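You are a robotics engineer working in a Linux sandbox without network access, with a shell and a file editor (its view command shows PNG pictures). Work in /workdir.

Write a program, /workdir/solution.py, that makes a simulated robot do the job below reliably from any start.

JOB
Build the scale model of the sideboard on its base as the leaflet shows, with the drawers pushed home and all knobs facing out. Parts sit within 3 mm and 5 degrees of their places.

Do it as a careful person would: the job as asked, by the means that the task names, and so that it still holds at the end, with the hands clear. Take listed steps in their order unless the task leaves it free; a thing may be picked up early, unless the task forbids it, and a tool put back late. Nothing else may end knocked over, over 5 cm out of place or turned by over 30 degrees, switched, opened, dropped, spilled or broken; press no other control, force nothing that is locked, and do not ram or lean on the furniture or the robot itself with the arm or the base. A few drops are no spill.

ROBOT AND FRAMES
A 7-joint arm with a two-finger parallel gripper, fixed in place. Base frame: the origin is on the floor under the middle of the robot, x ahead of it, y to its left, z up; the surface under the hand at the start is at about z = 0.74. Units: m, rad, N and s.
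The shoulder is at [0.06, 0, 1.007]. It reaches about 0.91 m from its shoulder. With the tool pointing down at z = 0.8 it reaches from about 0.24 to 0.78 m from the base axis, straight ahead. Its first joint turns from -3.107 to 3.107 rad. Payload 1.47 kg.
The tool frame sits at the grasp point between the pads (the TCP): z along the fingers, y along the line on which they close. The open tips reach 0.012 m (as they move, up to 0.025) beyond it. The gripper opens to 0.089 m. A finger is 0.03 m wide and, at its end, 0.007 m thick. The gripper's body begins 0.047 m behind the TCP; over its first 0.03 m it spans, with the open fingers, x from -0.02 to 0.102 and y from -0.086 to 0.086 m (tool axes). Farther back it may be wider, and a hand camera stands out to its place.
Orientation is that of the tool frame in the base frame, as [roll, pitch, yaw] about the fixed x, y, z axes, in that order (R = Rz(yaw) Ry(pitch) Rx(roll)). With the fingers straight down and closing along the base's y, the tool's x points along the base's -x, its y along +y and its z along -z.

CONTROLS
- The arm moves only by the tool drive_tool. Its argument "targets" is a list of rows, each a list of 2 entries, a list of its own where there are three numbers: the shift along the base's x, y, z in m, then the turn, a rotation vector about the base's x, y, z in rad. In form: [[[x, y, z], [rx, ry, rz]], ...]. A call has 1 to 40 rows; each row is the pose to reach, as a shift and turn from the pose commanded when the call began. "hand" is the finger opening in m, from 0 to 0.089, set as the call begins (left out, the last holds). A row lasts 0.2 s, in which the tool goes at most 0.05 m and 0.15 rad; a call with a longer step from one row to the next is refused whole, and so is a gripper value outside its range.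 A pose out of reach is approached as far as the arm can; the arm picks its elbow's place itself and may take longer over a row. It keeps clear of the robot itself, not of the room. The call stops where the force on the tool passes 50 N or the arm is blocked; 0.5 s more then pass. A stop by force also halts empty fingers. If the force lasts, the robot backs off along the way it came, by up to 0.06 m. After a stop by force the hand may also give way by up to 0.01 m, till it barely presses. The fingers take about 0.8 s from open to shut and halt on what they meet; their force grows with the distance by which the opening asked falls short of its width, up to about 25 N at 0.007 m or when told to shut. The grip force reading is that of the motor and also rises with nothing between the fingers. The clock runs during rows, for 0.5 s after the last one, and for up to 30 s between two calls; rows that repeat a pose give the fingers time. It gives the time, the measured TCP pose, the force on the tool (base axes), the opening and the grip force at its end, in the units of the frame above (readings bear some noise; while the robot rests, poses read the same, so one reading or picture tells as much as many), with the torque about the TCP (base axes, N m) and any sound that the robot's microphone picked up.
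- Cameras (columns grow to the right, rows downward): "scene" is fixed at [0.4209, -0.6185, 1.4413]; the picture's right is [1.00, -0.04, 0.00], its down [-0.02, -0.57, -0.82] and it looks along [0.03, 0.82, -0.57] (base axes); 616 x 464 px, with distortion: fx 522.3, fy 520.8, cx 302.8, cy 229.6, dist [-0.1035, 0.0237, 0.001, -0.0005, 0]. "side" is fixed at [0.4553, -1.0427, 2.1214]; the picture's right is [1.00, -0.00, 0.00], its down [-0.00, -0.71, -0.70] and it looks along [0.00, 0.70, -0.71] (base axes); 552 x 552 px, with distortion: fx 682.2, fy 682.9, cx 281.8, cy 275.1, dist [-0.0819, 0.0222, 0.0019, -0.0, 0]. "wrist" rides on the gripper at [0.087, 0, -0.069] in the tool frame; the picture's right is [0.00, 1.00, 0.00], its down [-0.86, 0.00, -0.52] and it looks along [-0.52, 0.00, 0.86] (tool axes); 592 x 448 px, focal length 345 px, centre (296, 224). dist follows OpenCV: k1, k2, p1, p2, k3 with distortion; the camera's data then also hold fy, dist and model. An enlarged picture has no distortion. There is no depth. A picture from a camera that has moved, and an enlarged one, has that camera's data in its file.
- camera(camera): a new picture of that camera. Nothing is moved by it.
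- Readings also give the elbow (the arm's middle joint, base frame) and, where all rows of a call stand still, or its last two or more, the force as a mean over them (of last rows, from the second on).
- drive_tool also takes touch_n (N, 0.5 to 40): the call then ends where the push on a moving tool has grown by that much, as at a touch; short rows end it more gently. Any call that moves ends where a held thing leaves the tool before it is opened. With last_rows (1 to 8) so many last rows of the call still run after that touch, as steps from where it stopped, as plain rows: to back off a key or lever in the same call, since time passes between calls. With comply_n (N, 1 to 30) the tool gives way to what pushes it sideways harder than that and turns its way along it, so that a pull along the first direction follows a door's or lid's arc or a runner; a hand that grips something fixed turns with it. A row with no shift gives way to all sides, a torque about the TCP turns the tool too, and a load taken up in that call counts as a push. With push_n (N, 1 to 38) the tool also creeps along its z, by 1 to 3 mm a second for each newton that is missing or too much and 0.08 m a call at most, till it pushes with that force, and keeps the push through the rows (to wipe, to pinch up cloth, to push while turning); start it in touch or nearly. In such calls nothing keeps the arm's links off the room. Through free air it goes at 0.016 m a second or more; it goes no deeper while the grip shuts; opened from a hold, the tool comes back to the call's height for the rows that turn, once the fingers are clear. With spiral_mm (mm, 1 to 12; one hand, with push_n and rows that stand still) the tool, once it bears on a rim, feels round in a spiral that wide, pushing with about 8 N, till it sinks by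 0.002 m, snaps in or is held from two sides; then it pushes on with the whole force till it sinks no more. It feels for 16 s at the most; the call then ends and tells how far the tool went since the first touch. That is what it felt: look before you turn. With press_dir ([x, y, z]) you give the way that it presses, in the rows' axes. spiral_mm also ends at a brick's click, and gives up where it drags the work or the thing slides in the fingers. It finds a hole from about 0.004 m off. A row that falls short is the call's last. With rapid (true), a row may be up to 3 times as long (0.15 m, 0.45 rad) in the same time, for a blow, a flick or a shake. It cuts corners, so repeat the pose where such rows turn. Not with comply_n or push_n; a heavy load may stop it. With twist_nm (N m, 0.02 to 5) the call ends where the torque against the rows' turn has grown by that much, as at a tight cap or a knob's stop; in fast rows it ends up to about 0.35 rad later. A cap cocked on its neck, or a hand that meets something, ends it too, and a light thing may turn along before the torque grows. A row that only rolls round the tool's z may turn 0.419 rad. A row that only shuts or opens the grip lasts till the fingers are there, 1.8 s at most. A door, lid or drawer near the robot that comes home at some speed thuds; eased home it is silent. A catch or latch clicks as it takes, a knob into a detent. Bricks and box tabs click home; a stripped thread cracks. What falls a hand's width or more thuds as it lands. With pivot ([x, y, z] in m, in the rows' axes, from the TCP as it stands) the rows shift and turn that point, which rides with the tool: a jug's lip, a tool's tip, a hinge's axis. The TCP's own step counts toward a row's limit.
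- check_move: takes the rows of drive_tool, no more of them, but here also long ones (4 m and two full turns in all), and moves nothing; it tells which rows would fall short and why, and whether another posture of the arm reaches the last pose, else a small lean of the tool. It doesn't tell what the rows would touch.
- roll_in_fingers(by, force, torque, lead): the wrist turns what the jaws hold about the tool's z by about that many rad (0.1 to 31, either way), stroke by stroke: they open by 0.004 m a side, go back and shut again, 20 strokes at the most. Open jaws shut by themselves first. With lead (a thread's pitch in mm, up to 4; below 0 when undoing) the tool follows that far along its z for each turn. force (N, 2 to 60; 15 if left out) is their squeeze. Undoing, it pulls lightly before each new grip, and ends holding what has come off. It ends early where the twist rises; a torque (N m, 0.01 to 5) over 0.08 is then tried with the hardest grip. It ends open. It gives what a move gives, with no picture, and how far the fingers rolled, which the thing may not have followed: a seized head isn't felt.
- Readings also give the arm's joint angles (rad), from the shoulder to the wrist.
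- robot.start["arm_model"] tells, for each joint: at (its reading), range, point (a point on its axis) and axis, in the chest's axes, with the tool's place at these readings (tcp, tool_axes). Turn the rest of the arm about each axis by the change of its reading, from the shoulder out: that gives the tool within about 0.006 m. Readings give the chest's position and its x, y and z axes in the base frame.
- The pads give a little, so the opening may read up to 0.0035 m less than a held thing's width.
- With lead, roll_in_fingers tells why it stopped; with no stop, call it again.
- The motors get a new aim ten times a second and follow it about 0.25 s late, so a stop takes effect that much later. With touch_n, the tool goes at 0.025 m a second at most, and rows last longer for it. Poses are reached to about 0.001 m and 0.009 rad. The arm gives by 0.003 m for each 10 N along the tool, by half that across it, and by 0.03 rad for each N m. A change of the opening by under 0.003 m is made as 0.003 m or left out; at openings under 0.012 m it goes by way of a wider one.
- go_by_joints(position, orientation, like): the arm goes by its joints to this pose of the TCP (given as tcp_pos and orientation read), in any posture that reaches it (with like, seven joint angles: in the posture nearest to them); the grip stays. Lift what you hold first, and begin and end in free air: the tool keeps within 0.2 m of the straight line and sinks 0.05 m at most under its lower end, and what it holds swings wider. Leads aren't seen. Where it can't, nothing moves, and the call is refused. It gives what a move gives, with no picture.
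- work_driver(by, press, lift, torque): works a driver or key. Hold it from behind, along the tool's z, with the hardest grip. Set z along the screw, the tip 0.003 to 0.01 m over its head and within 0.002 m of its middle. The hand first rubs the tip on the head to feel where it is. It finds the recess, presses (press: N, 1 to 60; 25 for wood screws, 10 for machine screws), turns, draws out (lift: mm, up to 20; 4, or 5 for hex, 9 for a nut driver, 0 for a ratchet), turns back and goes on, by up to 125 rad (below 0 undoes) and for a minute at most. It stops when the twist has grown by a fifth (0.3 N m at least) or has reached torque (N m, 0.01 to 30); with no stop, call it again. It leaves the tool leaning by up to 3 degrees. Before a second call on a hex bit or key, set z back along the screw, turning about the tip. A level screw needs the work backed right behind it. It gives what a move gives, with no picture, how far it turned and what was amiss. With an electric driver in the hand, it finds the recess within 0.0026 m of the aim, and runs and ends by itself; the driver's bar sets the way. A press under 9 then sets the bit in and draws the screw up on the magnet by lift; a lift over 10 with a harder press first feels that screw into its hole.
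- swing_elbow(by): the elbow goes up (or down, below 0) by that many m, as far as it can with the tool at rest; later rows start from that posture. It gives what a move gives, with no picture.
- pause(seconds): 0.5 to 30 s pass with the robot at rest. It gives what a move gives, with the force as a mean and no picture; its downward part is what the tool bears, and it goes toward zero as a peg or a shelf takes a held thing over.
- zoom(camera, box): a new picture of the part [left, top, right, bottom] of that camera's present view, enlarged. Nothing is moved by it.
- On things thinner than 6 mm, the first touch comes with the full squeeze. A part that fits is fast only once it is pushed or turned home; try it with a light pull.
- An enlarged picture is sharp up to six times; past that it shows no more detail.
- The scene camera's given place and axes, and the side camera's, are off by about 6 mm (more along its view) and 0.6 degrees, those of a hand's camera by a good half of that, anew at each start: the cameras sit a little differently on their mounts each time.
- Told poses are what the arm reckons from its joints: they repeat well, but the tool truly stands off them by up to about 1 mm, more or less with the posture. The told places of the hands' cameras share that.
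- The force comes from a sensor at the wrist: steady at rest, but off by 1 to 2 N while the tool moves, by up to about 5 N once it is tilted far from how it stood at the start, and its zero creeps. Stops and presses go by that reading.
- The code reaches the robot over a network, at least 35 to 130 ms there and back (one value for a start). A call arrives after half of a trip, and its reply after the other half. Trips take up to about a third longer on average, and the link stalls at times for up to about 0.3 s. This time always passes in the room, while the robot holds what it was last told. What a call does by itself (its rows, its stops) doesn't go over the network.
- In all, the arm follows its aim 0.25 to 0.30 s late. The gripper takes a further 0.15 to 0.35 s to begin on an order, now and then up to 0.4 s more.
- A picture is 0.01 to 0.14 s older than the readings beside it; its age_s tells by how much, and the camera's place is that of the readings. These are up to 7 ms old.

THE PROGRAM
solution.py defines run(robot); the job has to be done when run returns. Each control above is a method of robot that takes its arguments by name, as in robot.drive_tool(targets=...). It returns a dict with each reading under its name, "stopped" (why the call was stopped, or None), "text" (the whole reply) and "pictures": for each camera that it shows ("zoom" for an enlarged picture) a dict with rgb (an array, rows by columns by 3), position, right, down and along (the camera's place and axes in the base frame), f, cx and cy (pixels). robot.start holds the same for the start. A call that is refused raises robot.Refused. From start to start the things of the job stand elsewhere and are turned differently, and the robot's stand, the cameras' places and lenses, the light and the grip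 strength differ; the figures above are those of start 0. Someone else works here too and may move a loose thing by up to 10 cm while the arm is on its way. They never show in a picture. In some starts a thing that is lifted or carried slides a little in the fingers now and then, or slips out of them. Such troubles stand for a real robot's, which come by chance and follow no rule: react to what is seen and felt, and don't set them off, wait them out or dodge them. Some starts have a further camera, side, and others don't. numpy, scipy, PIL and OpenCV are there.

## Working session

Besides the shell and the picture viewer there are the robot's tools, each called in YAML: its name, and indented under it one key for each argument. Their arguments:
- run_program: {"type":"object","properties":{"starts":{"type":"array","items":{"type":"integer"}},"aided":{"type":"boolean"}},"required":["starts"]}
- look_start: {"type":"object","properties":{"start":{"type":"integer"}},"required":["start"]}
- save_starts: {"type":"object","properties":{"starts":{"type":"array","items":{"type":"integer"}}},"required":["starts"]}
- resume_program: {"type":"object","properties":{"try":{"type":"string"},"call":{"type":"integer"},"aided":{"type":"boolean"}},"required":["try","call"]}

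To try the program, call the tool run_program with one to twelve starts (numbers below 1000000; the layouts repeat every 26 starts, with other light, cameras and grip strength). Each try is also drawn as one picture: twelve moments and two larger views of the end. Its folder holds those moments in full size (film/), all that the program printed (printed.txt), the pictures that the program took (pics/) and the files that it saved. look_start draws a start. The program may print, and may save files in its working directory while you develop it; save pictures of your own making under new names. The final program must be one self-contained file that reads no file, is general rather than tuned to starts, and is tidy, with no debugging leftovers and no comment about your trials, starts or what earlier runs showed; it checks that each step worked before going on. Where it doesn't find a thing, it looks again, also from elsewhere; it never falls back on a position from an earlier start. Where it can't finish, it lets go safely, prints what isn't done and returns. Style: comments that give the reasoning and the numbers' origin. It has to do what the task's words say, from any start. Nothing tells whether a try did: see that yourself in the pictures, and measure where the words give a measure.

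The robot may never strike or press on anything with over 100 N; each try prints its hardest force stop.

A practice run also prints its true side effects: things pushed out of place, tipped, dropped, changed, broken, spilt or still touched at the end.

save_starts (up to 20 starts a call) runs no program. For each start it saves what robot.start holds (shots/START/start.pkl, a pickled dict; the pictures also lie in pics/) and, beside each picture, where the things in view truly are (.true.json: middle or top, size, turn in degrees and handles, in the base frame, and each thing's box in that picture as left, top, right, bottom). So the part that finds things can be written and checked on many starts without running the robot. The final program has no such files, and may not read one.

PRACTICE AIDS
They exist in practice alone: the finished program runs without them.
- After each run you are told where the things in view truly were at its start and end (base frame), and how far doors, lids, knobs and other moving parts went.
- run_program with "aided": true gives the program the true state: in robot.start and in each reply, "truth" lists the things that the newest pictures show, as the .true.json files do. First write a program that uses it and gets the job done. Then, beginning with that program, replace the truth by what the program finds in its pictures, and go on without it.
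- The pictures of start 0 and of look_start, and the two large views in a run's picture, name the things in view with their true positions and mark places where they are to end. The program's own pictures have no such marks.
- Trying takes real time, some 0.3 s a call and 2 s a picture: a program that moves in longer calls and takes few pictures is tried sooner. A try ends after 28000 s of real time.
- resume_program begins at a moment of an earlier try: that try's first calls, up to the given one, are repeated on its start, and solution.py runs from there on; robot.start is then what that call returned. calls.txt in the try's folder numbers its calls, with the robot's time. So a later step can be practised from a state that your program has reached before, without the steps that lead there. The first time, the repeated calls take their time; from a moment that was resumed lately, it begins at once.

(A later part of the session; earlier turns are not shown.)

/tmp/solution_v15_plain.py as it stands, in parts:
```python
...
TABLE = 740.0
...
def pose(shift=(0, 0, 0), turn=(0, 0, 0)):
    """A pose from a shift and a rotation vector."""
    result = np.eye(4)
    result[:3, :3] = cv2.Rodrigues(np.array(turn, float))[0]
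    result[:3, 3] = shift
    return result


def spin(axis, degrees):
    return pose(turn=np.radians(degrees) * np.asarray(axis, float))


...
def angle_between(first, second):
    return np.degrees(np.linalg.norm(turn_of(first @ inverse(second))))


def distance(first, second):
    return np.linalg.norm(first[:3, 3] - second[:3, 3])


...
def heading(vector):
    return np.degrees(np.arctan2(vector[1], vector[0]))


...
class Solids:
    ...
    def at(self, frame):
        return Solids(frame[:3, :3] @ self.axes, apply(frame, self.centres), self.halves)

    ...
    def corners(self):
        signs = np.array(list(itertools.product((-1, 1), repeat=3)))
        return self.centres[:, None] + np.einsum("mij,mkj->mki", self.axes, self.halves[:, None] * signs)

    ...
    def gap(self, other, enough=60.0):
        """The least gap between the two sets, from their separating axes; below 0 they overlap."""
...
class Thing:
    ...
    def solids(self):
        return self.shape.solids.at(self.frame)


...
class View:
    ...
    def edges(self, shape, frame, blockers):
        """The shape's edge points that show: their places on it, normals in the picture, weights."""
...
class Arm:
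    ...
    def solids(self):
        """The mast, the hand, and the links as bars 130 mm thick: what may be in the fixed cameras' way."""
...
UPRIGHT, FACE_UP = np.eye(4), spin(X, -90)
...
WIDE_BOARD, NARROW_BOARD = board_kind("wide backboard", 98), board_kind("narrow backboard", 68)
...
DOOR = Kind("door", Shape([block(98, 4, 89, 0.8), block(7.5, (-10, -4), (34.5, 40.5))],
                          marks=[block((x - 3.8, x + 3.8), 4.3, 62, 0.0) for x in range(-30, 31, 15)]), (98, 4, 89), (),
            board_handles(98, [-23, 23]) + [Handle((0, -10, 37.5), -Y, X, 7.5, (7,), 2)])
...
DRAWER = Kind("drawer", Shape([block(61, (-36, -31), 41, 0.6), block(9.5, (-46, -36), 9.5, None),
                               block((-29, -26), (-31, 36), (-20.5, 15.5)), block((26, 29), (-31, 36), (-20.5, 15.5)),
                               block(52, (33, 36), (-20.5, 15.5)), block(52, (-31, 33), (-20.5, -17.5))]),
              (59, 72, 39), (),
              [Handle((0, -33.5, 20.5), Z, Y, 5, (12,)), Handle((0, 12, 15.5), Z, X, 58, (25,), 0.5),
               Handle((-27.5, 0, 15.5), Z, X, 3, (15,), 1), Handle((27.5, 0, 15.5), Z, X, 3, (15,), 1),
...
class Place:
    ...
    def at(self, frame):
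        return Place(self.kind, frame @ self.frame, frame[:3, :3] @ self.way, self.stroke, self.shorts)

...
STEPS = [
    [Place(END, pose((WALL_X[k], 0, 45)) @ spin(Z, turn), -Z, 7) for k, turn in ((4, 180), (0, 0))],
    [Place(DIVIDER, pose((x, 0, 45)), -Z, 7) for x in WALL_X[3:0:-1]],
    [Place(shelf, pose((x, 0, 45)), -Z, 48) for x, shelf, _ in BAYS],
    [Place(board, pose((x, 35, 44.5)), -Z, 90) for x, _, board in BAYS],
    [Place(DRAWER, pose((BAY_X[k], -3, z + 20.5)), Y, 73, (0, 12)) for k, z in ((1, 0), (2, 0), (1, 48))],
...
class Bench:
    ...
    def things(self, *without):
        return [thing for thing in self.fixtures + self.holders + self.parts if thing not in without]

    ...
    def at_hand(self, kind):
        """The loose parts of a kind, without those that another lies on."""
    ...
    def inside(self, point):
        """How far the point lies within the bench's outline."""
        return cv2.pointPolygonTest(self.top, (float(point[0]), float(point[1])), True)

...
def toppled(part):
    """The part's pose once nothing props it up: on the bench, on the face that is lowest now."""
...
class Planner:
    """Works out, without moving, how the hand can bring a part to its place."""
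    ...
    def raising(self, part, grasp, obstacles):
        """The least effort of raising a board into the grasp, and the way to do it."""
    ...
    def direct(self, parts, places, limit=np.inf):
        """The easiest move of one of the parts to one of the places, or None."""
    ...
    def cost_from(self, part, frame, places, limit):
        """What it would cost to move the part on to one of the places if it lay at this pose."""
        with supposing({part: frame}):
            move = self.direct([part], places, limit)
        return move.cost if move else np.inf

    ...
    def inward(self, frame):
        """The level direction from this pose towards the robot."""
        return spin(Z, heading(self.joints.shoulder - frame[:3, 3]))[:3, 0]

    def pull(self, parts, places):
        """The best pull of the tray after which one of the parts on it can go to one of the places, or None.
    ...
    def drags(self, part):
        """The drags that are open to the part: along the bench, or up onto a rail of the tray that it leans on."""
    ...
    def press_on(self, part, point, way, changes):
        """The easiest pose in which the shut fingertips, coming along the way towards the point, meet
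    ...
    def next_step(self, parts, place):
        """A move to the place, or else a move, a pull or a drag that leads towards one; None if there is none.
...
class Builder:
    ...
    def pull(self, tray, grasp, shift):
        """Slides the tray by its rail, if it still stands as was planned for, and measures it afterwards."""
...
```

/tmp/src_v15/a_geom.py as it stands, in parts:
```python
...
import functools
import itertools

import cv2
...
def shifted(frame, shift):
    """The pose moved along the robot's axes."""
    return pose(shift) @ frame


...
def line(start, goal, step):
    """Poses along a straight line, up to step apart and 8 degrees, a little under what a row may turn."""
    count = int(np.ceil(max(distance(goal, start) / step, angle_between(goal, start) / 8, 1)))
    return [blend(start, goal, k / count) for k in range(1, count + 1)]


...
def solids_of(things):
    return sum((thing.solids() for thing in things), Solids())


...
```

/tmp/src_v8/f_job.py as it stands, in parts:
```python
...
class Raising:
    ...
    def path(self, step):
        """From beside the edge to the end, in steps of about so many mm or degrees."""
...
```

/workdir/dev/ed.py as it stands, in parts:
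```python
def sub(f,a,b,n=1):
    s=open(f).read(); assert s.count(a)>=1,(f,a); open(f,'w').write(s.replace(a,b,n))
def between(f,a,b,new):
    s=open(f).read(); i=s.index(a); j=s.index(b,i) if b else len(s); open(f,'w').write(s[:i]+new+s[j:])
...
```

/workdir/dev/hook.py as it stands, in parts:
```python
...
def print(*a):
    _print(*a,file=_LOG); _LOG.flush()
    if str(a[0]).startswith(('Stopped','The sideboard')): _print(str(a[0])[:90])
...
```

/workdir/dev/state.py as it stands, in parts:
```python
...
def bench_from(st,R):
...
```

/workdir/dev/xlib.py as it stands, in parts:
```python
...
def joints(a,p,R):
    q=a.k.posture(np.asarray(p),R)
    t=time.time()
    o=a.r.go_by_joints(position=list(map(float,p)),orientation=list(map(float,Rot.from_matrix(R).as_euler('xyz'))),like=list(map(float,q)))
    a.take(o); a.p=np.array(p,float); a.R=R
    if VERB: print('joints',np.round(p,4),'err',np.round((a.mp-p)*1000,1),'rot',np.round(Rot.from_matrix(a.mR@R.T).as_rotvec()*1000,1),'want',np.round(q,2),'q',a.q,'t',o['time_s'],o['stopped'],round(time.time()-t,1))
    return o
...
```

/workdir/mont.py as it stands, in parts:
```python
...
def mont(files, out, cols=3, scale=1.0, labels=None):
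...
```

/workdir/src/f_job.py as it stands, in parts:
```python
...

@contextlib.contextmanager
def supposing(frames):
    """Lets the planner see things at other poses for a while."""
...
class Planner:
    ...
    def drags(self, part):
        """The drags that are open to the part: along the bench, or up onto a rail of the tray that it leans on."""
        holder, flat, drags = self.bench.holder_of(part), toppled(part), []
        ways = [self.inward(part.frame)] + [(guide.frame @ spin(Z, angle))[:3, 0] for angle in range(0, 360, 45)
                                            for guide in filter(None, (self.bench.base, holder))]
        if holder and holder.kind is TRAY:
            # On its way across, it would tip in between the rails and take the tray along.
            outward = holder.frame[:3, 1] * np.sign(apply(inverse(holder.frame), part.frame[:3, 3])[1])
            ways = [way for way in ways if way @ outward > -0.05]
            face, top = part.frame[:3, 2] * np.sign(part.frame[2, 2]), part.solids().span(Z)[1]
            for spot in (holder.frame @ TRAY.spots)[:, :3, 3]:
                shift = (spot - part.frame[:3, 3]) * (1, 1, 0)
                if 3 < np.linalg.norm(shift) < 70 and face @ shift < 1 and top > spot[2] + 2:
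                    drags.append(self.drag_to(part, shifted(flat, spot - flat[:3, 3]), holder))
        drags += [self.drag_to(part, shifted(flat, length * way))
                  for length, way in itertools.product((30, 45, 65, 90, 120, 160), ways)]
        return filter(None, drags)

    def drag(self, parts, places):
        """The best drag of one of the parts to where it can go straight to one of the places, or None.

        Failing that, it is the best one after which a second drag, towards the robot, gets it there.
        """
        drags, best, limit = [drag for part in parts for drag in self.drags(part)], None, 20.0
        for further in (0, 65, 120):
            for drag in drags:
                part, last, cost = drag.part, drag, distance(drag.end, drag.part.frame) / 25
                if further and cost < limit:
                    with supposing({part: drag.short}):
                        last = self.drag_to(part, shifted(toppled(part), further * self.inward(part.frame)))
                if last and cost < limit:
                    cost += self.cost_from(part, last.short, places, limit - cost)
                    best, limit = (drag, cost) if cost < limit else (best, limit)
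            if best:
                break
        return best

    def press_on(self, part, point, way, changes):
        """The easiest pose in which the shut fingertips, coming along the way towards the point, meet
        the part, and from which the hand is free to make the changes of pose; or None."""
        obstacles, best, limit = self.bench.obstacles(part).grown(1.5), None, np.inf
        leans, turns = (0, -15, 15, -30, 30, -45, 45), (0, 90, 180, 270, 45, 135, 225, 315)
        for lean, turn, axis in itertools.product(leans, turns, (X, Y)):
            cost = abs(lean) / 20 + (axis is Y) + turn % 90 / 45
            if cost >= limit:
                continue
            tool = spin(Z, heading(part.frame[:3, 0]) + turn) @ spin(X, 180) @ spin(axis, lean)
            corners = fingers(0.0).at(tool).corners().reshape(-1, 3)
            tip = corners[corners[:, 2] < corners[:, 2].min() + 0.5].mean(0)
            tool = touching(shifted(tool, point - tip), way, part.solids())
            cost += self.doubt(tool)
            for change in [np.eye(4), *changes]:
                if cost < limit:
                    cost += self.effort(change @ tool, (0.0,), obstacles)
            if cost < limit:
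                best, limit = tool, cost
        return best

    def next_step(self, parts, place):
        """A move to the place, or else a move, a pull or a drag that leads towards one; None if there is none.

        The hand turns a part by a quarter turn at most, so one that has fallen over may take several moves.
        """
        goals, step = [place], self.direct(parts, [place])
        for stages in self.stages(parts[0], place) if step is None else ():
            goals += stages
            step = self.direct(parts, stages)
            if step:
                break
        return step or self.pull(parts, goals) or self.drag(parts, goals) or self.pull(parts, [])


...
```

```bash
cd /workdir && cat > dev/t_flat.py <<'EOF'
from dev.state import *
import multiprocessing as mp, json, glob
def load(run):
    return pickle.load(open(f'runs/{run}/rec.pkl','rb'))
def world(R,k):
    "bench at the k-th fill"
    return bench_from(R['states'][k],R)
def back(js,px,z):
    d=np.array(js['along'])+np.array(js['right'])*(px[0]-js['cx'])/js['f']+np.array(js['down'])*(px[1]-js['cy'])/js['f']
    p=np.array(js['position'])*1000
    return p+d*(z-p[2])/d[2]
def chain(b,part,n=8):
    pl=Planner(b.arm.joints,b); out=[]
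    place=next(q for q in (p.at(b.base.frame) for st in STEPS for p in st if p.kind is part.kind) if not any(o.seated and distance(o.frame,q.frame)<3 for o in b.parts))
    for it in range(n):
        t=time.process_time(); s=pl.next_step([part],place); dt=time.process_time()-t
        if s is None: out.append(f'NONE {dt:.0f}s'); break
        if isinstance(s,Drag): out.append(f'drag {distance(s.end,part.frame):.0f} {dt:.0f}s'); part.frame=s.end; part.frame=toppled(part); continue
        if isinstance(s,Pull): out.append('pull'); break
        txt='SCOOP%.0f '%angle_between(s.raising.frame,part.frame) if s.raising else ''
        txt+=f'w{s.grasp.width:.0f} d{s.grasp.depth:.0f} c{s.grasp.cost:.1f} {dt:.0f}s'
        if s.place is place: out.append('place '+txt); break
        out.append(('stage ' if abs(s.goal[2,2])>0.9 else 'ledge ' if s.place.holder and s.place.slack>9 else 'turned ' if s.place.holder else 'lying ')+txt); part.frame=s.goal
    return ' | '.join(out)
def case3016():
    R=load('058_start260')
    js=json.load(open('runs/065_start3016/pics/633_wrist.json'))
    k=next(i for i,s in enumerate(R['states']) if sum(p[2] for p in s['parts'])==13)
    b=world(R,k)
    c=[back(js,p,TABLE+4) for p in ((271,180),(362,207),(339,294))]
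    part=next(p for p in b.parts if p.kind is WIDE_BOARD); part.seated=False; part.strayed=True
    e1,e2=c[1]-c[0],c[2]-c[1]
    long=e1 if np.linalg.norm(e1)>np.linalg.norm(e2) else e2
    part.frame=pose((736,147,TABLE+2))@spin(Z,heading(long))@FACE_UP
    return b,part,c
if __name__=='__main__':
    b,part,c=case3016()
    print(np.round(c),np.linalg.norm(c[1]-c[0]),np.linalg.norm(c[2]-c[1]),(c[0]+c[2])/2)
    for t in b.things(part):
        g=part.solids().gap(t.solids())
        if g<80: print(getattr(t.kind,'name',None),t.frame[:3,3].round(),round(heading(t.frame[:3,0])),round(g,1))
    print(heading(part.frame[:3,0]), b.inside(part.frame[:3,3]))
    pl=Planner(b.arm.joints,b)
    for d in pl.drags(part): print((d.end-part.frame)[:3,3].round())
    print(chain(b,part))
EOF
dev/py -m dev.t_flat
```

```text
[[744. 211. 744.]
 [806. 136. 744.]
 [738.  78. 744.]] 96.58666558736692 89.69023941050916 [741.19867021 144.33483217 744.        ]
None [413. 344. 772.] -45 60.0
None [594. 436. 741.] -46 52.7
tray [168. 640. 740.] -65 60.0
rack of boards [579.  90. 740.] 133 0.6
rack of uprights [ 29. 478. 740.] 130 60.0
top plank [276. 233. 745.] -45 60.0
top plank [358. 271. 745.] -43 60.0
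drawer [604. 312. 760.] 52 60.0
drawer [709. -38. 760.] -101 60.0
drawer [822. 179. 760.] 15 -0.5
wide backboard [525. 282. 816.] -45 60.0
narrow backboard [412. 395. 816.] -45 60.0
narrow backboard [463. 344. 816.] -45 60.0
door [538.  52. 792.] -47 60.0
door [510.  26. 792.] -47 60.0
wide shelf [326. 431. 817.] -45 60.0
wide shelf [500. 257. 817.] -45 60.0
narrow shelf [388. 370. 817.] -45 60.0
narrow shelf [439. 319. 817.] -45 60.0
divider [464. 293. 817.] -45 60.0
end [536. 221. 817.] 135 60.0
divider [413. 344. 817.] -45 60.0
end [290. 467. 817.] -45 60.0
divider [362. 395. 817.] -45 60.0
-50.14959851254112 201.69799794433902
NONE 8s
```

```bash
cd /workdir && cat > dev/t_flat2.py <<'EOF'
from dev.t_flat import *
b,part,c=case3016()
pl=Planner(b.arm.joints,b)
for centre in ((736,147),(741,144),(738,143)):
  part.frame[:2,3]=centre
  others=solids_of(b.things(part)); print(centre,'gap',part.solids().gap(others))
  for ang in range(-100,-10,8):
    way=spin(Z,ang)[:3,0]; row=[]
    for L in (30,45,65,90,120):
        end=shifted(part.frame,L*way); path=line(part.frame,end,10.0)
        g=min(part.shape.solids.at(at).gap(others,5.0) for at in path); ge=part.shape.solids.at(end).gap(others)
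        tool=pl.press_on(part,part.frame[:3,3],-Z,[pose(s*L*way) for s in (.25,.5,.75,1)])
        row.append(f'{L}: path {g:.1f} end {ge:.0f} tool {tool is not None}')
    print(ang,' | '.join(row))
EOF
dev/py -m dev.t_flat2; sed -n '/^class Solids/,/^class Shape/p' src/a_geom.py; grep -n "def spare_reach" -A22 src/c_arm.py;  grep -n "def strain" -A22 src/c_arm.py; grep -n "def rub" -A22 src/c_arm.py
```

```text
(736, 147) gap -0.4875203353195978
-100 30: path -4.2 end -4 tool True | 45: path -4.2 end -4 tool True | 65: path -4.2 end -4 tool True | 90: path -4.2 end 2 tool True | 120: path -4.2 end -4 tool True
-92 30: path -4.2 end -4 tool True | 45: path -4.2 end -4 tool True | 65: path -4.2 end 1 tool True | 90: path -4.2 end 3 tool True | 120: path -4.2 end -4 tool True
-84 30: path -4.2 end -4 tool True | 45: path -4.2 end -4 tool True | 65: path -4.2 end 7 tool True | 90: path -4.2 end 6 tool True | 120: path -4.2 end -4 tool True
-76 30: path -4.2 end -4 tool True | 45: path -4.2 end -4 tool True | 65: path -4.2 end 12 tool True | 90: path -4.2 end 11 tool True | 120: path -4.2 end -3 tool True
-68 30: path -4.2 end -4 tool True | 45: path -4.2 end -3 tool True | 65: path -4.2 end 16 tool True | 90: path -4.2 end 22 tool True | 120: path -4.2 end 12 tool True
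-60 30: path -4.2 end -4 tool True | 45: path -4.2 end -1 tool True | 65: path -4.2 end 10 tool True | 90: path -4.2 end 14 tool True | 120: path -4.2 end 26 tool True
-52 30: path -0.6 end -0 tool True | 45: path -0.6 end -0 tool True | 65: path -0.6 end 1 tool True | 90: path -0.6 end 2 tool True | 120: path -0.6 end 20 tool True
-44 30: path -4.1 end -4 tool True | 45: path -4.3 end -4 tool True | 65: path -4.3 end -4 tool True | 90: path -4.3 end -4 tool True | 120: path -4.3 end 11 tool True
-36 30: path -4.3 end -4 tool True | 45: path -4.3 end -4 tool True | 65: path -4.3 end -4 tool True | 90: path -4.3 end -4 tool True | 120: path -4.3 end 3 tool True
-28 30: path -4.3 end -4 tool True | 45: path -4.3 end -4 tool True | 65: path -4.3 end -4 tool True | 90: path -4.3 end -4 tool True | 120: path -4.3 end -4 tool True
-20 30: path -4.3 end -4 tool True | 45: path -4.3 end -4 tool True | 65: path -4.3 end -4 tool False | 90: path -4.3 end -4 tool False | 120: path -4.3 end -4 tool False
-12 30: path -4.3 end -4 tool True | 45: path -4.3 end -4 tool True | 65: path -4.3 end -4 tool False | 90: path -4.3 end -4 tool False | 120: path -4.3 end -4 tool False
(741, 144) gap -2.826485296239092
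-100 30: path -4.2 end -4 tool True | 45: path -4.2 end -4 tool True | 65: path -4.2 end -0 tool True | 90: path -4.2 end -0 tool True | 120: path -4.2 end -4 tool True
-92 30: path -4.2 end -4 tool True | 45: path -4.2 end -4 tool True | 65: path -4.2 end 7 tool True | 90: path -4.2 end 1 tool True | 120: path -4.2 end -4 tool True
-84 30: path -4.2 end -4 tool True | 45: path -4.2 end -3 tool True | 65: path -4.2 end 13 tool True | 90: path -4.2 end 4 tool True | 120: path -4.2 end -4 tool True
-76 30: path -4.2 end -4 tool True | 45: path -4.2 end 0 tool True | 65: path -4.2 end 18 tool True | 90: path -4.2 end 12 tool True | 120: path -4.2 end -1 tool True
-68 30: path -4.2 end -4 tool True | 45: path -4.2 end 3 tool True | 65: path -4.2 end 17 tool True | 90: path -4.2 end 24 tool True | 120: path -4.2 end 14 tool True
-60 30: path -2.6 end -3 tool True | 45: path -3.6 end 4 tool True | 65: path -3.3 end 8 tool True | 90: path -2.6 end 13 tool True | 120: path -2.6 end 30 tool True
-52 30: path -2.5 end -2 tool True | 45: path -2.5 end -1 tool True | 65: path -2.5 end -1 tool True | 90: path -2.5 end 0 tool True | 120: path -2.5 end 20 tool True
-44 30: path -4.3 end -4 tool True | 45: path -4.3 end -4 tool True | 65: path -4.3 end -4 tool True | 90: path -4.3 end -4 tool True | 120: path -4.3 end 11 tool True
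-36 30: path -4.3 end -4 tool True | 45: path -4.3 end -4 tool True | 65: path -4.3 end -4 tool True | 90: path -4.3 end -4 tool True | 120: path -4.3 end 7 tool True
-28 30: path -4.3 end -4 tool True | 45: path -4.3 end -4 tool True | 65: path -4.3 end -4 tool True | 90: path -4.3 end -4 tool True | 120: path -4.3 end -4 tool True
-20 30: path -4.3 end -4 tool True | 45: path -4.3 end -4 tool True | 65: path -4.3 end -4 tool False | 90: path -4.3 end -4 tool False | 120: path -4.3 end -4 tool False
-12 30: path -4.3 end -4 tool True | 45: path -4.3 end -4 tool False | 65: path -4.3 end -4 tool False | 90: path -4.3 end -4 tool False | 120: path -4.3 end -4 tool False
(738, 143) gap -0.4030263352106118
-100 30: path -4.2 end -4 tool True | 45: path -4.2 end -4 tool True | 65: path -4.2 end -1 tool True | 90: path -4.2 end -2 tool True | 120: path -4.2 end -4 tool True
-92 30: path -4.2 end -4 tool True | 45: path -4.2 end -4 tool True | 65: path -4.2 end 5 tool True | 90: path -4.2 end -1 tool True | 120: path -4.2 end -4 tool True
-84 30: path -4.2 end -4 tool True | 45: path -4.2 end -4 tool True | 65: path -4.2 end 11 tool True | 90: path -4.2 end 2 tool True | 120: path -4.2 end -4 tool True
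-76 30: path -4.2 end -4 tool True | 45: path -4.2 end -1 tool True | 65: path -4.2 end 16 tool True | 90: path -4.2 end 9 tool True | 120: path -4.2 end -4 tool True
-68 30: path -4.2 end -4 tool True | 45: path -4.2 end 1 tool True | 65: path -4.2 end 20 tool True | 90: path -4.2 end 21 tool True | 120: path -4.2 end 11 tool True
-60 30: path -4.2 end -4 tool True | 45: path -4.2 end 3 tool True | 65: path -4.2 end 11 tool True | 90: path -4.2 end 16 tool True | 120: path -4.2 end 28 tool True
-52 30: path -1.4 end -1 tool True | 45: path -1.6 end 2 tool True | 65: path -1.6 end 2 tool True | 90: path -1.6 end 3 tool True | 120: path -1.6 end 23 tool True
-44 30: path -3.1 end -3 tool True | 45: path -4.3 end -4 tool True | 65: path -4.3 end -4 tool True | 90: path -4.3 end -4 tool True | 120: path -4.3 end 11 tool True
-36 30: path -4.3 end -4 tool True | 45: path -4.3 end -4 tool True | 65: path -4.3 end -4 tool True | 90: path -4.3 end -4 tool True | 120: path -4.3 end 7 tool True
-28 30: path -4.3 end -4 tool True | 45: path -4.3 end -4 tool True | 65: path -4.3 end -4 tool True | 90: path -4.3 end -4 tool True | 120: path -4.3 end -4 tool True
-20 30: path -4.3 end -4 tool True | 45: path -4.3 end -4 tool True | 65: path -4.3 end -4 tool True | 90: path -4.3 end -4 tool True | 120: path -4.3 end -4 tool False
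-12 30: path -4.3 end -4 tool True | 45: path -4.3 end -4 tool True | 65: path -4.3 end -4 tool False | 90: path -4.3 end -4 tool False | 120: path -4.3 end -4 tool False
class Solids:
    """Boxes somewhere in the room, as things that hide others or stand in the way."""

    def __init__(self, axes=(), centres=(), halves=()):
        self.axes = np.reshape(axes, (-1, 3, 3))
        self.centres = np.reshape(centres, (-1, 3))
        self.halves = np.reshape(halves, (-1, 3))

    @classmethod
    def of(cls, blocks):
        low, high = (np.array([b[k] for b in blocks]) for k in (0, 1))
        return cls([np.eye(3)] * len(low), (low + high) / 2, (high - low) / 2)

    def __add__(self, other):
        return Solids(np.r_[self.axes, other.axes], np.r_[self.centres, other.centres],
                      np.r_[self.halves, other.halves])

    def at(self, frame):
        return Solids(frame[:3, :3] @ self.axes, apply(frame, self.centres), self.halves)

    def grown(self, margin):
        return Solids(self.axes, self.centres, self.halves + margin)

    def corners(self):
        signs = np.array(list(itertools.product((-1, 1), repeat=3)))
        return self.centres[:, None] + np.einsum("mij,mkj->mki", self.axes, self.halves[:, None] * signs)

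    def span(self, direction):
        """The least and the greatest coordinate along a direction."""
        along = self.corners() @ direction
        return along.min(), along.max()

    def local(self, points):
        """The points in the frame of each box, by box and point."""
        return (points[None] - self.centres[:, None]) @ self.axes

    def contain(self, points):
        return (np.abs(self.local(points)) <= self.halves[:, None]).all(2).any(0)

    def hide(self, points, eyes):
        """For each point, whether a box cuts the line from it to the eye."""
        start = self.local(points)
        way = self.local(np.atleast_2d(eyes)) - start
        way[np.abs(way) < 1e-9] = 1e-9
        first, second = ((s * self.halves[:, None] - start) / way for s in (-1, 1))
        enter, leave = np.minimum(first, second).max(2), np.maximum(first, second).min(2)
        return ((enter < leave) & (leave > 0) & (enter < 1)).any(0)

    def gap(self, other, enough=60.0):
        """The least gap between the two sets, from their separating axes; below 0 they overlap."""
        between = other.centres[None] - self.centres[:, None]
        radii = np.linalg.norm(self.halves, axis=1)[:, None] + np.linalg.norm(other.halves, axis=1)
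        i, j = np.nonzero(np.linalg.norm(between, axis=2) - radii < enough)
        if not len(i):
            return enough
        mine, theirs = self.axes[i].transpose(0, 2, 1), other.axes[j].transpose(0, 2, 1)
        crossed = np.cross(mine[:, :, None], theirs[:, None]).reshape(-1, 9, 3)
        length = np.linalg.norm(crossed, axis=2, keepdims=True)
        crossed = np.where(length > 1e-3, crossed / np.maximum(length, 1e-3), mine[:, :1])
        axes = np.concatenate([mine, theirs, crossed], axis=1)
        apart = (np.abs(axes @ between[i, j, :, None]) - np.abs(axes @ self.axes[i]) @ self.halves[i, :, None]
                 - np.abs(axes @ other.axes[j]) @ other.halves[j, :, None])
        return min(enough, apart.max(1).min())


class Shape:
28:    def spare_reach(self, tool):
29-        """How much further the arm could stretch with the tool at this pose."""
30-        shoulder = apply(inverse(tool), self.shoulder)
31-        return self.length - np.hypot(np.hypot(*shoulder[:2]) - self.aside, shoulder[2] + self.behind)
32-
33-    def forearm(self, tool):
34-        """A bar from the wrist halfway to the shoulder. The elbow may swing to the side, but is never much lower."""
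35-        wrist = apply(tool, -self.behind * Z)
36-        back = self.shoulder - wrist
37-        return Solids(np.linalg.qr(np.c_[back, Z, X])[0], wrist + back / 4, (np.linalg.norm(back) / 4 + 40, 65, 100))
38-
39-    def within_reach(self, tool):
40-        """The pose, drawn in towards the robot as far as is needed to reach it."""
41-        inward = (self.shoulder - tool[:3, 3]) * (1, 1, 0)
42-        for share in np.arange(0, 0.6, 0.004):
43-            if self.spare_reach(shifted(tool, share * inward)) > 3:
44-                break
45-        return shifted(tool, share * inward)
46-
47-    def forward(self, angles):
48-        turns = Rotation.from_rotvec(self.axes * (angles - self.zero)[:, None]).as_matrix()
49-        frame, link, points, axes = np.eye(4), np.eye(4), [], []
50-        for point, axis, turn in zip(self.points, self.axes, turns):
93:    def strain(self, tool):
94-        """0 for an easy pose; it grows near the limits of reach and roll and with a straight wrist."""
95-        angles = self.posture(tool)
96-        # The arm turns its wrist over rather than bend it backwards, and may then run into a joint's end.
97-        # The forearm meets the mast with the wrist at x = -0.12 m.
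98-        if angles is None or abs(angles[6]) > 2.85 or angles[5] < 0.1 or apply(tool, -self.behind * Z)[0] < -80:
99-            return np.inf
100-        return (max(0.0, 1 - self.spare_reach(tool) / 15) + 2 * max(0.0, abs(angles[6]) - 2.3)
101-                + 8 * max(0.0, 0.35 - angles[5]) + max(0.0, abs(angles[4]) - 1.2))
102-
103-
104-class Arm:
105-    """Moves the hand and takes its pictures.
106-
107-    Poses are kept in the frame that the camera's told pose implies: that reading has no noise,
108-    while the TCP's reading has a small steady offset from it and some noise.
109-    """
110-
111-    def __init__(self, robot):
112-        self.robot, self.joints, self.camera = robot, Kinematics(robot.start), Camera(robot, "wrist")
113-        # The reading has 0.15 mm of noise; its offset may be 0.7 mm and the mount's 3 mm.
114-        self.normal, self.right = np.diag(np.repeat([0.15 / 0.7, 0.15 / 3], 3) ** 2), np.zeros(6)
115-        self.bias = np.zeros(3)
198:    def rub(self, path, force):
199-        """Follows the path while pressing down; the first rows give the force time to build up."""
200-        self.follow([self.aim] * 3 + path, push_n=force, press_dir=[0, 0, -1])
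201-        self.aim = self.at
202-
203-    def grip(self, opening):
204-        self.follow([self.aim], hand=opening / 1000)
205-
206-    def rise(self, height):
207-        """Goes straight up, as far as the arm's reach allows."""
208-        path = [self.aim]
209-        for rise in np.arange(40, height + 40 - self.aim[2, 3], 40):
210-            path += line(path[-1], self.joints.within_reach(shifted(self.aim, rise * Z)), 48.0)
211-        self.follow(path)
212-
213-    def unfold(self):
214-        """Goes by the joints, high over the bench, into the posture with the elbow up and the camera far out."""
215-        bearing = self.joints.polar(self.aim)[0]
216-        self.rise(TABLE + 420)
217-        for limit, radius in itertools.product((70, 35, 0), (520, 440)):
218-            goal = self.joints.from_polar([np.clip(bearing, -limit, limit), radius, TABLE + 460, 0, 0, 0])
219-            try:
220-                self.read(self.robot.go_by_joints(
```

```bash
cd /workdir && cat > dev/t_flat3.py <<'EOF'
from dev.t_flat import *
import os
def layouts():
    if os.path.exists('dev/layouts.pkl'): return pickle.load(open('dev/layouts.pkl','rb'))
    out={}
    for f in sorted(glob.glob('runs/*/rec.pkl'),reverse=True):
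        n=int(f.split('start')[1].split('/')[0])%26
        if n in out: continue
        try:
            R=pickle.load(open(f,'rb'))
            st=[s for s in R['states'] if sum(p[2] for p in s['parts'])==9]
            if st and 'arm_model' in R['start'] and len(R['states'])>=20: out[n]=(st[0],dict(start=R['start']))
        except Exception as e: pass
    pickle.dump(out,open('dev/layouts.pkl','wb')); return out
LAY=layouts()
def sample(seed):
    rng=np.random.default_rng(seed); L=sorted(LAY)[seed%len(LAY)]; b=bench_from(*LAY[L])
    kind=(WIDE_BOARD,NARROW_BOARD,DOOR)[rng.integers(3)]
    part=[p for p in b.parts if p.kind is kind][rng.integers(2)]; part.strayed=True
    home=part.frame[:3,3].copy(); others=solids_of(b.things(part))
    for _ in range(2000):
        c=home+rng.normal(0,90,3); c[2]=TABLE+2
        f=pose(c)@spin(Z,rng.uniform(0,360))@FACE_UP
        g=kind.shape.solids.at(f).gap(others)
        if 0<g<4 and b.inside(c)>40: break
    part.frame=f
    return L,b,part
def one(seed):
    L,b,part=sample(seed); c=part.frame[:3,3].round(); t=time.process_time()
    return f"{seed} L{L} {part.kind.name} at {c[:2]} r={np.hypot(*c[:2]):.0f}: "+chain(b,part,4)
if __name__=='__main__':
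    print(len(LAY),flush=True)
    seeds=[int(a) for a in sys.argv[1].split(',')] if ',' in sys.argv[1] else range(int(sys.argv[1]),int(sys.argv[2]))
    with mp.Pool(2) as p:
        for o in p.imap(one,seeds,1): print(o,flush=True)
EOF
timeout 560 dev/py -m dev.t_flat3 0 60
```

```text
23
0 L0 door at [575. -80.] r=581: ledge w8 d7 c2.0 13s | place SCOOP48 w4 d16 c0.0 0s
1 L1 narrow backboard at [627.  28.] r=628: ledge w89 d3 c4.0 5s | place SCOOP48 w4 d16 c0.4 0s
2 L2 door at [ 768. -110.] r=776: drag 30 13s | place w8 d7 c4.2 0s
3 L3 door at [ 318. -503.] r=595: stage w8 d7 c3.5 0s | place w4 d16 c0.0 0s
4 L4 door at [ 758. -115.] r=767: ledge w8 d7 c2.0 11s | place SCOOP35 w4 d16 c0.4 0s
5 L5 door at [ 420. -503.] r=655: ledge w8 d7 c2.0 9s | place SCOOP48 w4 d16 c0.0 0s
6 L6 narrow backboard at [636.  26.] r=637: ledge w89 d3 c4.0 6s | place SCOOP48 w4 d16 c0.0 0s
7 L7 door at [ 832. -266.] r=873: ledge w8 d7 c4.2 10s | place SCOOP35 w4 d16 c0.0 0s
8 L8 door at [758. -10.] r=758: ledge w8 d7 c2.0 11s | place SCOOP35 w4 d16 c0.0 0s
9 L9 narrow backboard at [569. 165.] r=592: drag 90 9s | ledge w89 d3 c4.0 5s | place SCOOP48 w4 d16 c0.0 0s
10 L10 door at [601.  -6.] r=601: drag 30 12s | ledge w8 d7 c2.0 12s | place SCOOP48 w4 d16 c0.0 0s
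11 L11 wide backboard at [ 506. -571.] r=763: NONE 4s
12 L12 narrow backboard at [554. 173.] r=580: ledge w68 d3 c3.0 4s | place SCOOP35 w4 d16 c0.0 0s
13 L13 door at [784. -84.] r=788: ledge w8 d7 c2.0 9s | place SCOOP48 w4 d16 c0.0 0s
14 L14 wide backboard at [754. 250.] r=794: NONE 6s
15 L16 door at [ 337. -603.] r=691: ledge w8 d7 c2.0 9s | place SCOOP35 w4 d16 c0.0 0s
16 L17 narrow backboard at [743.  36.] r=744: ledge w68 d3 c3.0 5s | place SCOOP48 w4 d16 c0.0 0s
17 L18 door at [662. -21.] r=662: ledge w8 d7 c2.0 11s | place SCOOP48 w4 d16 c0.0 0s
18 L19 door at [704. -33.] r=705: drag 30 13s | ledge w8 d7 c2.0 11s | place SCOOP48 w4 d16 c0.4 0s
19 L21 narrow backboard at [756. -80.] r=760: ledge w68 d3 c3.0 4s | place SCOOP48 w4 d16 c0.0 0s
20 L22 door at [723.  78.] r=727: ledge w8 d7 c2.4 12s | place SCOOP48 w4 d16 c0.0 1s
21 L23 wide backboard at [780. 430.] r=891: NONE 6s
22 L24 door at [ 436. -213.] r=485: NONE 8s
23 L0 wide backboard at [604. -53.] r=606: drag 30 5s | ledge w89 d3 c4.0 5s | place SCOOP48 w4 d16 c0.0 0s
24 L1 narrow backboard at [556.  42.] r=558: ledge w68 d3 c3.0 5s | place SCOOP48 w4 d16 c0.4 0s
25 L2 narrow backboard at [832.  25.] r=832: drag 90 9s | drag 30 13s | drag 30 12s | drag 30 14s
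26 L3 door at [ 326. -586.] r=671: ledge w8 d7 c2.0 9s | place SCOOP35 w4 d16 c0.0 0s
27 L4 wide backboard at [810. 100.] r=816: NONE 6s
28 L5 narrow backboard at [ 398. -406.] r=569: ledge w68 d3 c3.0 4s | place SCOOP48 w4 d16 c0.0 0s
29 L6 door at [654.  35.] r=655: ledge w8 d7 c2.0 13s | place SCOOP48 w4 d16 c0.0 0s
30 L7 wide backboard at [733. 131.] r=745: drag 45 5s | drag 30 5s | drag 30 5s | drag 30 4s
31 L8 narrow backboard at [758.   6.] r=758: ledge w89 d3 c4.0 5s | place SCOOP35 w4 d16 c0.0 0s
32 L9 door at [723.  20.] r=723: drag 30 15s | ledge w8 d7 c2.0 14s | place SCOOP48 w4 d16 c0.0 0s
33 L10 door at [582. -11.] r=582: ledge w8 d7 c2.0 14s | place SCOOP48 w4 d16 c0.0 0s
34 L11 wide backboard at [ 558. -444.] r=713: ledge w89 d3 c4.0 3s | place SCOOP35 w4 d16 c0.0 0s
35 L12 wide backboard at [797. 248.] r=835: NONE 7s
36 L13 narrow backboard at [655. 129.] r=668: NONE 7s
37 L14 wide backboard at [799. 221.] r=829: NONE 8s
38 L16 wide backboard at [ 563. -351.] r=663: NONE 4s
39 L17 door at [605. -99.] r=613: place w8 d7 c3.5 0s
40 L18 narrow backboard at [661.  59.] r=664: ledge w89 d3 c4.0 6s | place SCOOP48 w4 d16 c0.0 0s
41 L19 narrow backboard at [696. 289.] r=754: drag 45 8s | ledge w68 d3 c3.0 6s | place SCOOP48 w4 d16 c0.4 0s
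42 L21 wide backboard at [745. 168.] r=764: NONE 6s
43 L22 narrow backboard at [727. 130.] r=739: ledge w89 d3 c4.0 6s | place SCOOP48 w4 d16 c0.4 1s
44 L23 door at [600.  45.] r=602: place w8 d7 c3.5 0s
45 L24 door at [ 444. -212.] r=492: drag 30 8s | ledge w8 d7 c2.0 8s | place SCOOP35 w4 d16 c0.0 0s
46 L0 narrow backboard at [706. 244.] r=747: ledge w68 d3 c3.0 6s | place SCOOP48 w4 d16 c0.0 0s
47 L1 wide backboard at [621. 420.] r=750: ledge w89 d3 c4.0 5s | place SCOOP48 w4 d16 c0.4 0s
48 L2 wide backboard at [821. 101.] r=827: NONE 7s
49 L3 wide backboard at [ 562. -453.] r=722: ledge w89 d3 c4.0 3s | place SCOOP35 w4 d16 c0.0 0s
50 L4 door at [ 749. -113.] r=757: ledge w8 d7 c2.4 11s | place SCOOP35 w4 d16 c0.0 0s
51 L5 narrow backboard at [ 575. -506.] r=766: ledge w68 d3 c3.0 3s | place SCOOP48 w4 d16 c0.0 0s
52 L6 door at [597.  -8.] r=597: ledge w8 d7 c2.0 11s | place SCOOP48 w4 d16 c0.0 0s
53 L7 door at [ 548. -176.] r=576: stage w8 d7 c3.5 0s | place w4 d16 c0.0 0s
54 L8 wide backboard at [808. -53.] r=810: drag 45 5s | ledge w89 d3 c4.0 4s | place SCOOP35 w4 d16 c0.0 0s
55 L9 door at [ 599. -101.] r=607: ledge w8 d7 c2.0 11s | place SCOOP48 w4 d16 c0.0 0s
56 L10 narrow backboard at [580. 274.] r=641: NONE 5s
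57 L11 wide backboard at [ 510. -554.] r=753: drag 30 3s | ledge w89 d3 c4.0 2s | place SCOOP35 w4 d16 c0.0 0s
58 L12 narrow backboard at [635. 212.] r=669: drag 65 5s | ledge w89 d3 c4.0 4s | place SCOOP35 w4 d16 c0.0 0s
59 L13 door at [802. -76.] r=806: stage w8 d7 c3.5 0s | place w4 d16 c0.0 0s
```

```bash
cd /workdir && cat > dev/t_flat4.py <<'EOF'
from dev.t_flat3 import *
def picture(b,part,label,extra=()):
    c=part.frame[:3,3]; im=np.full((400,400,3),40,np.uint8); s=0.75
    def px(p): p=np.asarray(p); return np.stack([200-(p[...,1]-c[1])*s,200-(p[...,0]-c[0])*s],-1).round().astype(np.int32)
    cv2.polylines(im,[px(b.top.reshape(-1,2))],True,(0,120,0),1)
    for r in (700,780): cv2.circle(im,tuple(int(v) for v in px(np.array([0.,0.]))),int(r*s),(90,90,90),1)
    for t in b.things():
        for box in t.solids().corners():
            cv2.polylines(im,[cv2.convexHull(px(box))],True,(0,255,255) if t is part else (255,255,255) if box[:,2].max()>TABLE+50 else (150,150,255),1)
    for f in extra:
        for box in part.shape.solids.at(f).corners(): cv2.polylines(im,[cv2.convexHull(px(box))],True,(0,255,0),1)
    cv2.putText(im,label,(5,15),0,0.5,(0,255,255),1)
    return im[...,::-1]
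if __name__=='__main__':
    ims=[]
    for seed in map(int,sys.argv[1].split(',')):
        L,b,part=sample(seed); ims.append(picture(b,part,f'{seed} {part.kind.name}'))
    mont(ims,'v/a.png',5 if len(ims)>12 else 4)
EOF
dev/py -m dev.t_flat4 11,14,21,22,25,27,30,35,36,37,38,42,48,56
```

```text
(no output)
```

View /workdir/v/a.png

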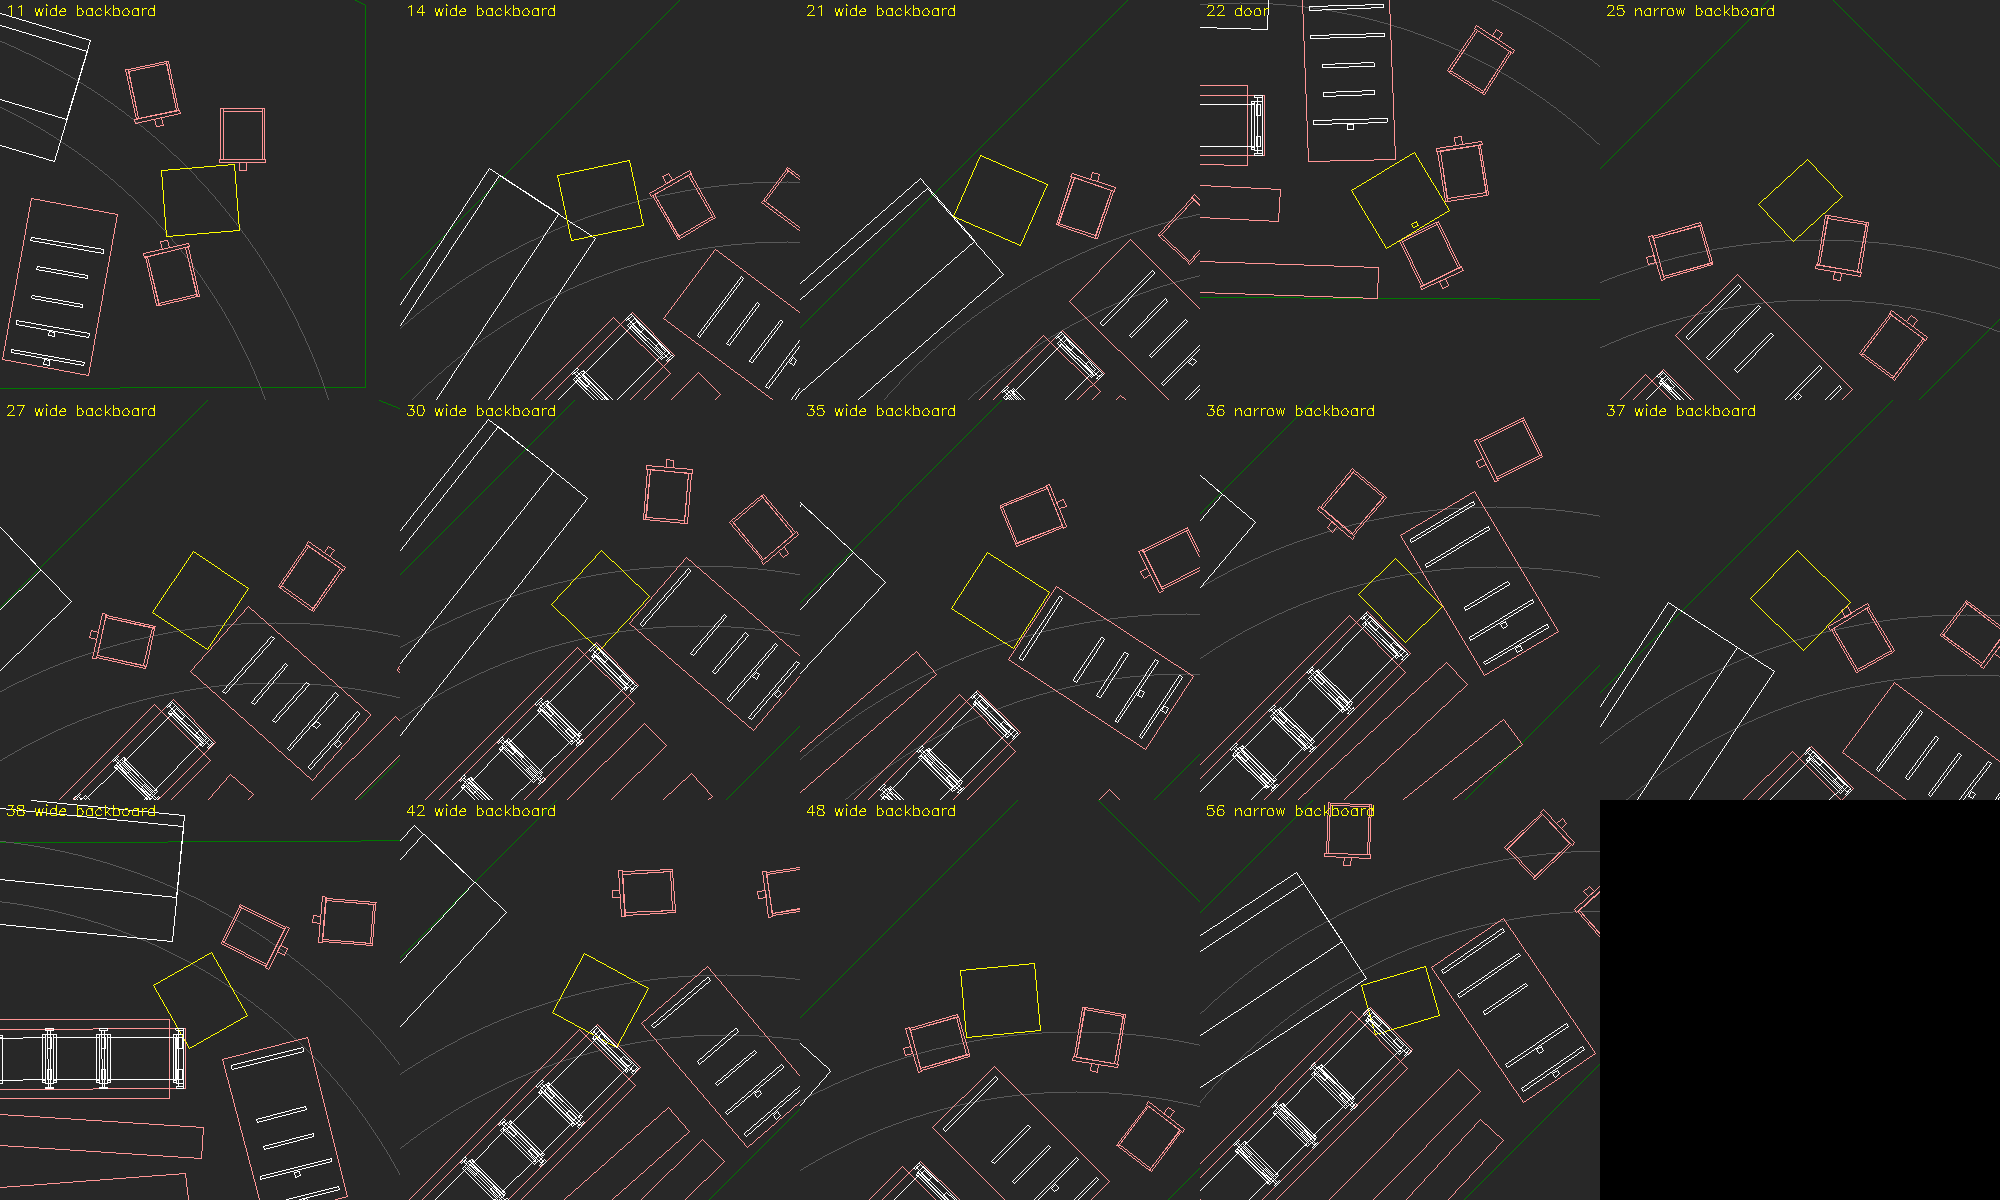

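```bash
cd /workdir && head -30 src/a_geom.py && cat > /tmp/e.py <<'EOF'
from dev.ed import *
sub(F,'''        ways = [self.inward(part.frame)] + [(guide.frame @ spin(Z, angle))[:3, 0] for angle in range(0, 360, 45)
                                            for guide in filter(None, (self.bench.base, holder))]
''','''        # Wedged between two things, it only comes out along its own edges.
        guides = [square_to(flat)] + [guide.frame for guide in filter(None, (self.bench.base, holder))]
        ways = [self.inward(part.frame)] + [(guide @ spin(Z, angle))[:3, 0] for angle in range(0, 360, 45)
                                            for guide in guides]
''')
sub(F,'''        return filter(None, drags)
''','''        return list(filter(None, drags))
''')
between(F,'''    def drag(self, parts, places):''','''    def press_on(''','''    def detour(self, part, drags, places):
        """The drag that begins the part's shortest way round things to where it can go on to a place, or None.

        The way is sought on a 10 mm grid, for up to 400 mm. The first leg counts half, so it is a long one.
        """
        flat, others, seen = toppled(part), solids_of(self.bench.things(part)), set()
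        grid = 10 * square_to(flat)[:3, :2]
        queue = sorted((distance(drag.end, flat) / 2, k, *np.rint((drag.end - flat)[:3, 3] @ grid / 100))
                       for k, drag in enumerate(drags) if drag.end[2, 3] < flat[2, 3] + 1)
        while queue:
            length, k, *cell = heapq.heappop(queue)
            if tuple(cell) in seen or length > 400:
                continue
            seen.add(tuple(cell))
            at = shifted(flat, grid @ cell)
            gap = part.shape.solids.at(at).gap(others, 15.0)
            # Leaning out, the fingertips reach the bench up to about 800 mm from the shoulder.
            if gap < 4 or self.bench.inside(at[:3, 3]) < 25 or np.hypot(*(at[:3, 3] - self.joints.shoulder)[:2]) > 800:
                continue
            if gap > 12 and not np.mod(cell, 3).any() and self.cost_from(part, at, places, 20.0) < np.inf:
                return drags[k]
            for step in itertools.product((-1, 0, 1), repeat=2):
                heapq.heappush(queue, (length + 10 * np.hypot(*step), k, *np.add(cell, step)))
        return None

    def drag(self, parts, places):
        """The best drag of one of the parts to where it can go straight to one of the places; or a detour, or None."""
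        drags, best, limit = {part: self.drags(part) for part in parts}, None, 20.0
        for drag in itertools.chain(*drags.values()):
            cost = distance(drag.end, drag.part.frame) / 25
            for rest in (drag.short, drag.end):
                cost += self.cost_from(drag.part, rest, places, 2 * (limit - cost)) / 2 if cost < limit else 0
            best, limit = (drag, cost) if cost < limit else (best, limit)
        return best or next(filter(None, (self.detour(part, drags[part], places) for part in parts)), None)

    def make_room(self, part):
        """A move of the nearest drawer that stands within 100 mm of the part to a bare spot well away, or None."""
        def gap(drawer):
            return drawer.solids().gap(part.solids(), 100.0)

        for drawer in sorted(self.bench.at_hand(DRAWER), key=gap):
            if drawer is not part and gap(drawer) < 100:
                spots = [spot for spots in self.spots(drawer)[:1] for spot in spots]
                move = self.direct([drawer], [spot for spot in spots if distance(spot.frame, part.frame) > 250])
                if move:
                    return move
        return None

''')
sub(F,'''        """A move to the place, or else a move, a pull or a drag that leads towards one; None if there is none.
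''','''        """A move to the place, or else a move, a pull or a drag that leads towards one; None if there is none.
''')
sub(F,'''        return step or self.pull(parts, goals) or self.drag(parts, goals) or self.pull(parts, [])
''','''        return (step or self.pull(parts, goals) or self.drag(parts, goals) or self.pull(parts, [])
                or self.make_room(parts[0]))
''')
sub(F,'''@contextlib.contextmanager
def supposing''','''def square_to(frame):
    """The turn about the vertical that lines up with the most level axis of this pose."""
    return spin(Z, heading(frame[:3, np.abs(frame[2, :3]).argmin()]))


@contextlib.contextmanager
def supposing''')
sub(A,'import itertools\n','import heapq\nimport itertools\n')
EOF
cat dev/ed.py; PYTHONPATH=. python3 /tmp/e.py; cat dev/lib.py | head -20; cat build.sh
```

```text
"""Builds the scale model of the sideboard as its leaflet shows.

Every part is known as a set of boxes. A part is located by laying the edges of those boxes
over the edges in the hand camera's pictures: where it lies, again just before the fingers
close, in the hand over its place, and once more when it has been let go. The same boxes keep
the hand clear of everything on the bench. Parts go in by touch, and the depth that they reach
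tells whether they are seated. The fixed cameras, once aligned with what the hand camera has
found, add views from the side.

The whole model is looked over after each step of the leaflet. A part that has slipped, fallen
or been moved is searched for, and is regripped on a rack or on the bench until it can go in.

Lengths are in mm and poses are 4 x 4 matrices; metres appear only in the calls to the robot.
The model's frame stands on the middle of its base: x to the right as seen from the front,
y to the back, z up. The front is the side that faces the robot, as the leaflet does.
"""
import contextlib
import functools
import itertools

import cv2
import numpy as np
from scipy.spatial import cKDTree
from scipy.spatial.transform import Rotation

TABLE = 740.0
X, Y, Z = np.eye(3)


class Trouble(Exception):
def sub(f,a,b,n=1):
    s=open(f).read(); assert s.count(a)>=1,(f,a); open(f,'w').write(s.replace(a,b,n))
def between(f,a,b,new):
    s=open(f).read(); i=s.index(a); j=s.index(b,i) if b else len(s); open(f,'w').write(s[:i]+new+s[j:])
A,B,C,D,E_,F=['src/'+n+'.py' for n in ('a_geom','b_vision','c_arm','d_kit','e_bench','f_job')]
import sys,pickle,json,time,glob,os
sys.path.insert(0,'/workdir')
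import numpy as np, cv2
from mont import mont
SRC=['a_geom','b_vision','c_arm']+[os.path.basename(f)[:-3] for f in sorted(glob.glob('/workdir/src/[d-z]_*.py'))]
exec(compile('\n\n'.join(open(f'/workdir/src/{n}.py').read() for n in SRC),'/tmp/all.py','exec'))
open('/tmp/all.py','w').write('\n\n'.join(open(f'/workdir/src/{n}.py').read() for n in SRC))
def mkview(d,lens,opening=89.):
    t=d['told']
    return View(dict(rgb=d['rgb'],f=d['f'],cx=d['c'][0],cy=d['c'][1],right=t[:3,0],down=t[:3,1],along=t[:3,2],position=t[:3,3]/1000),lens,d.get('opening',opening))
def load(run,lens=None):
    lens=lens or Lens()
    return [mkview(d,lens) for d in pickle.load(open(f'/workdir/runs/{run}/views.pkl','rb'))]
def truth(s):
    f=glob.glob(f'/workdir/shots/{s}/pics/*side.true.json')
    out={}
    for g in glob.glob(f'/workdir/shots/{s}/pics/*.true.json'):
        t=json.load(open(g))
        if len(t)>len(out): out=t
    return out
#!/bin/bash
cd /workdir
python3 - "$@" <<'PY'
import glob,sys
parts=[open(f).read().strip('\n') for f in sorted(glob.glob('src/*.py'))]
if len(sys.argv)==1: parts=['\n'.join(l for l in p.split('\n') if not l.endswith('# DEV')) for p in parts]
parts+=[open(f).read() for f in sys.argv[1:]]
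open('solution.py','w').write('\n\n\n'.join(parts)+'\n')
PY
python3 -c "import solution"
```

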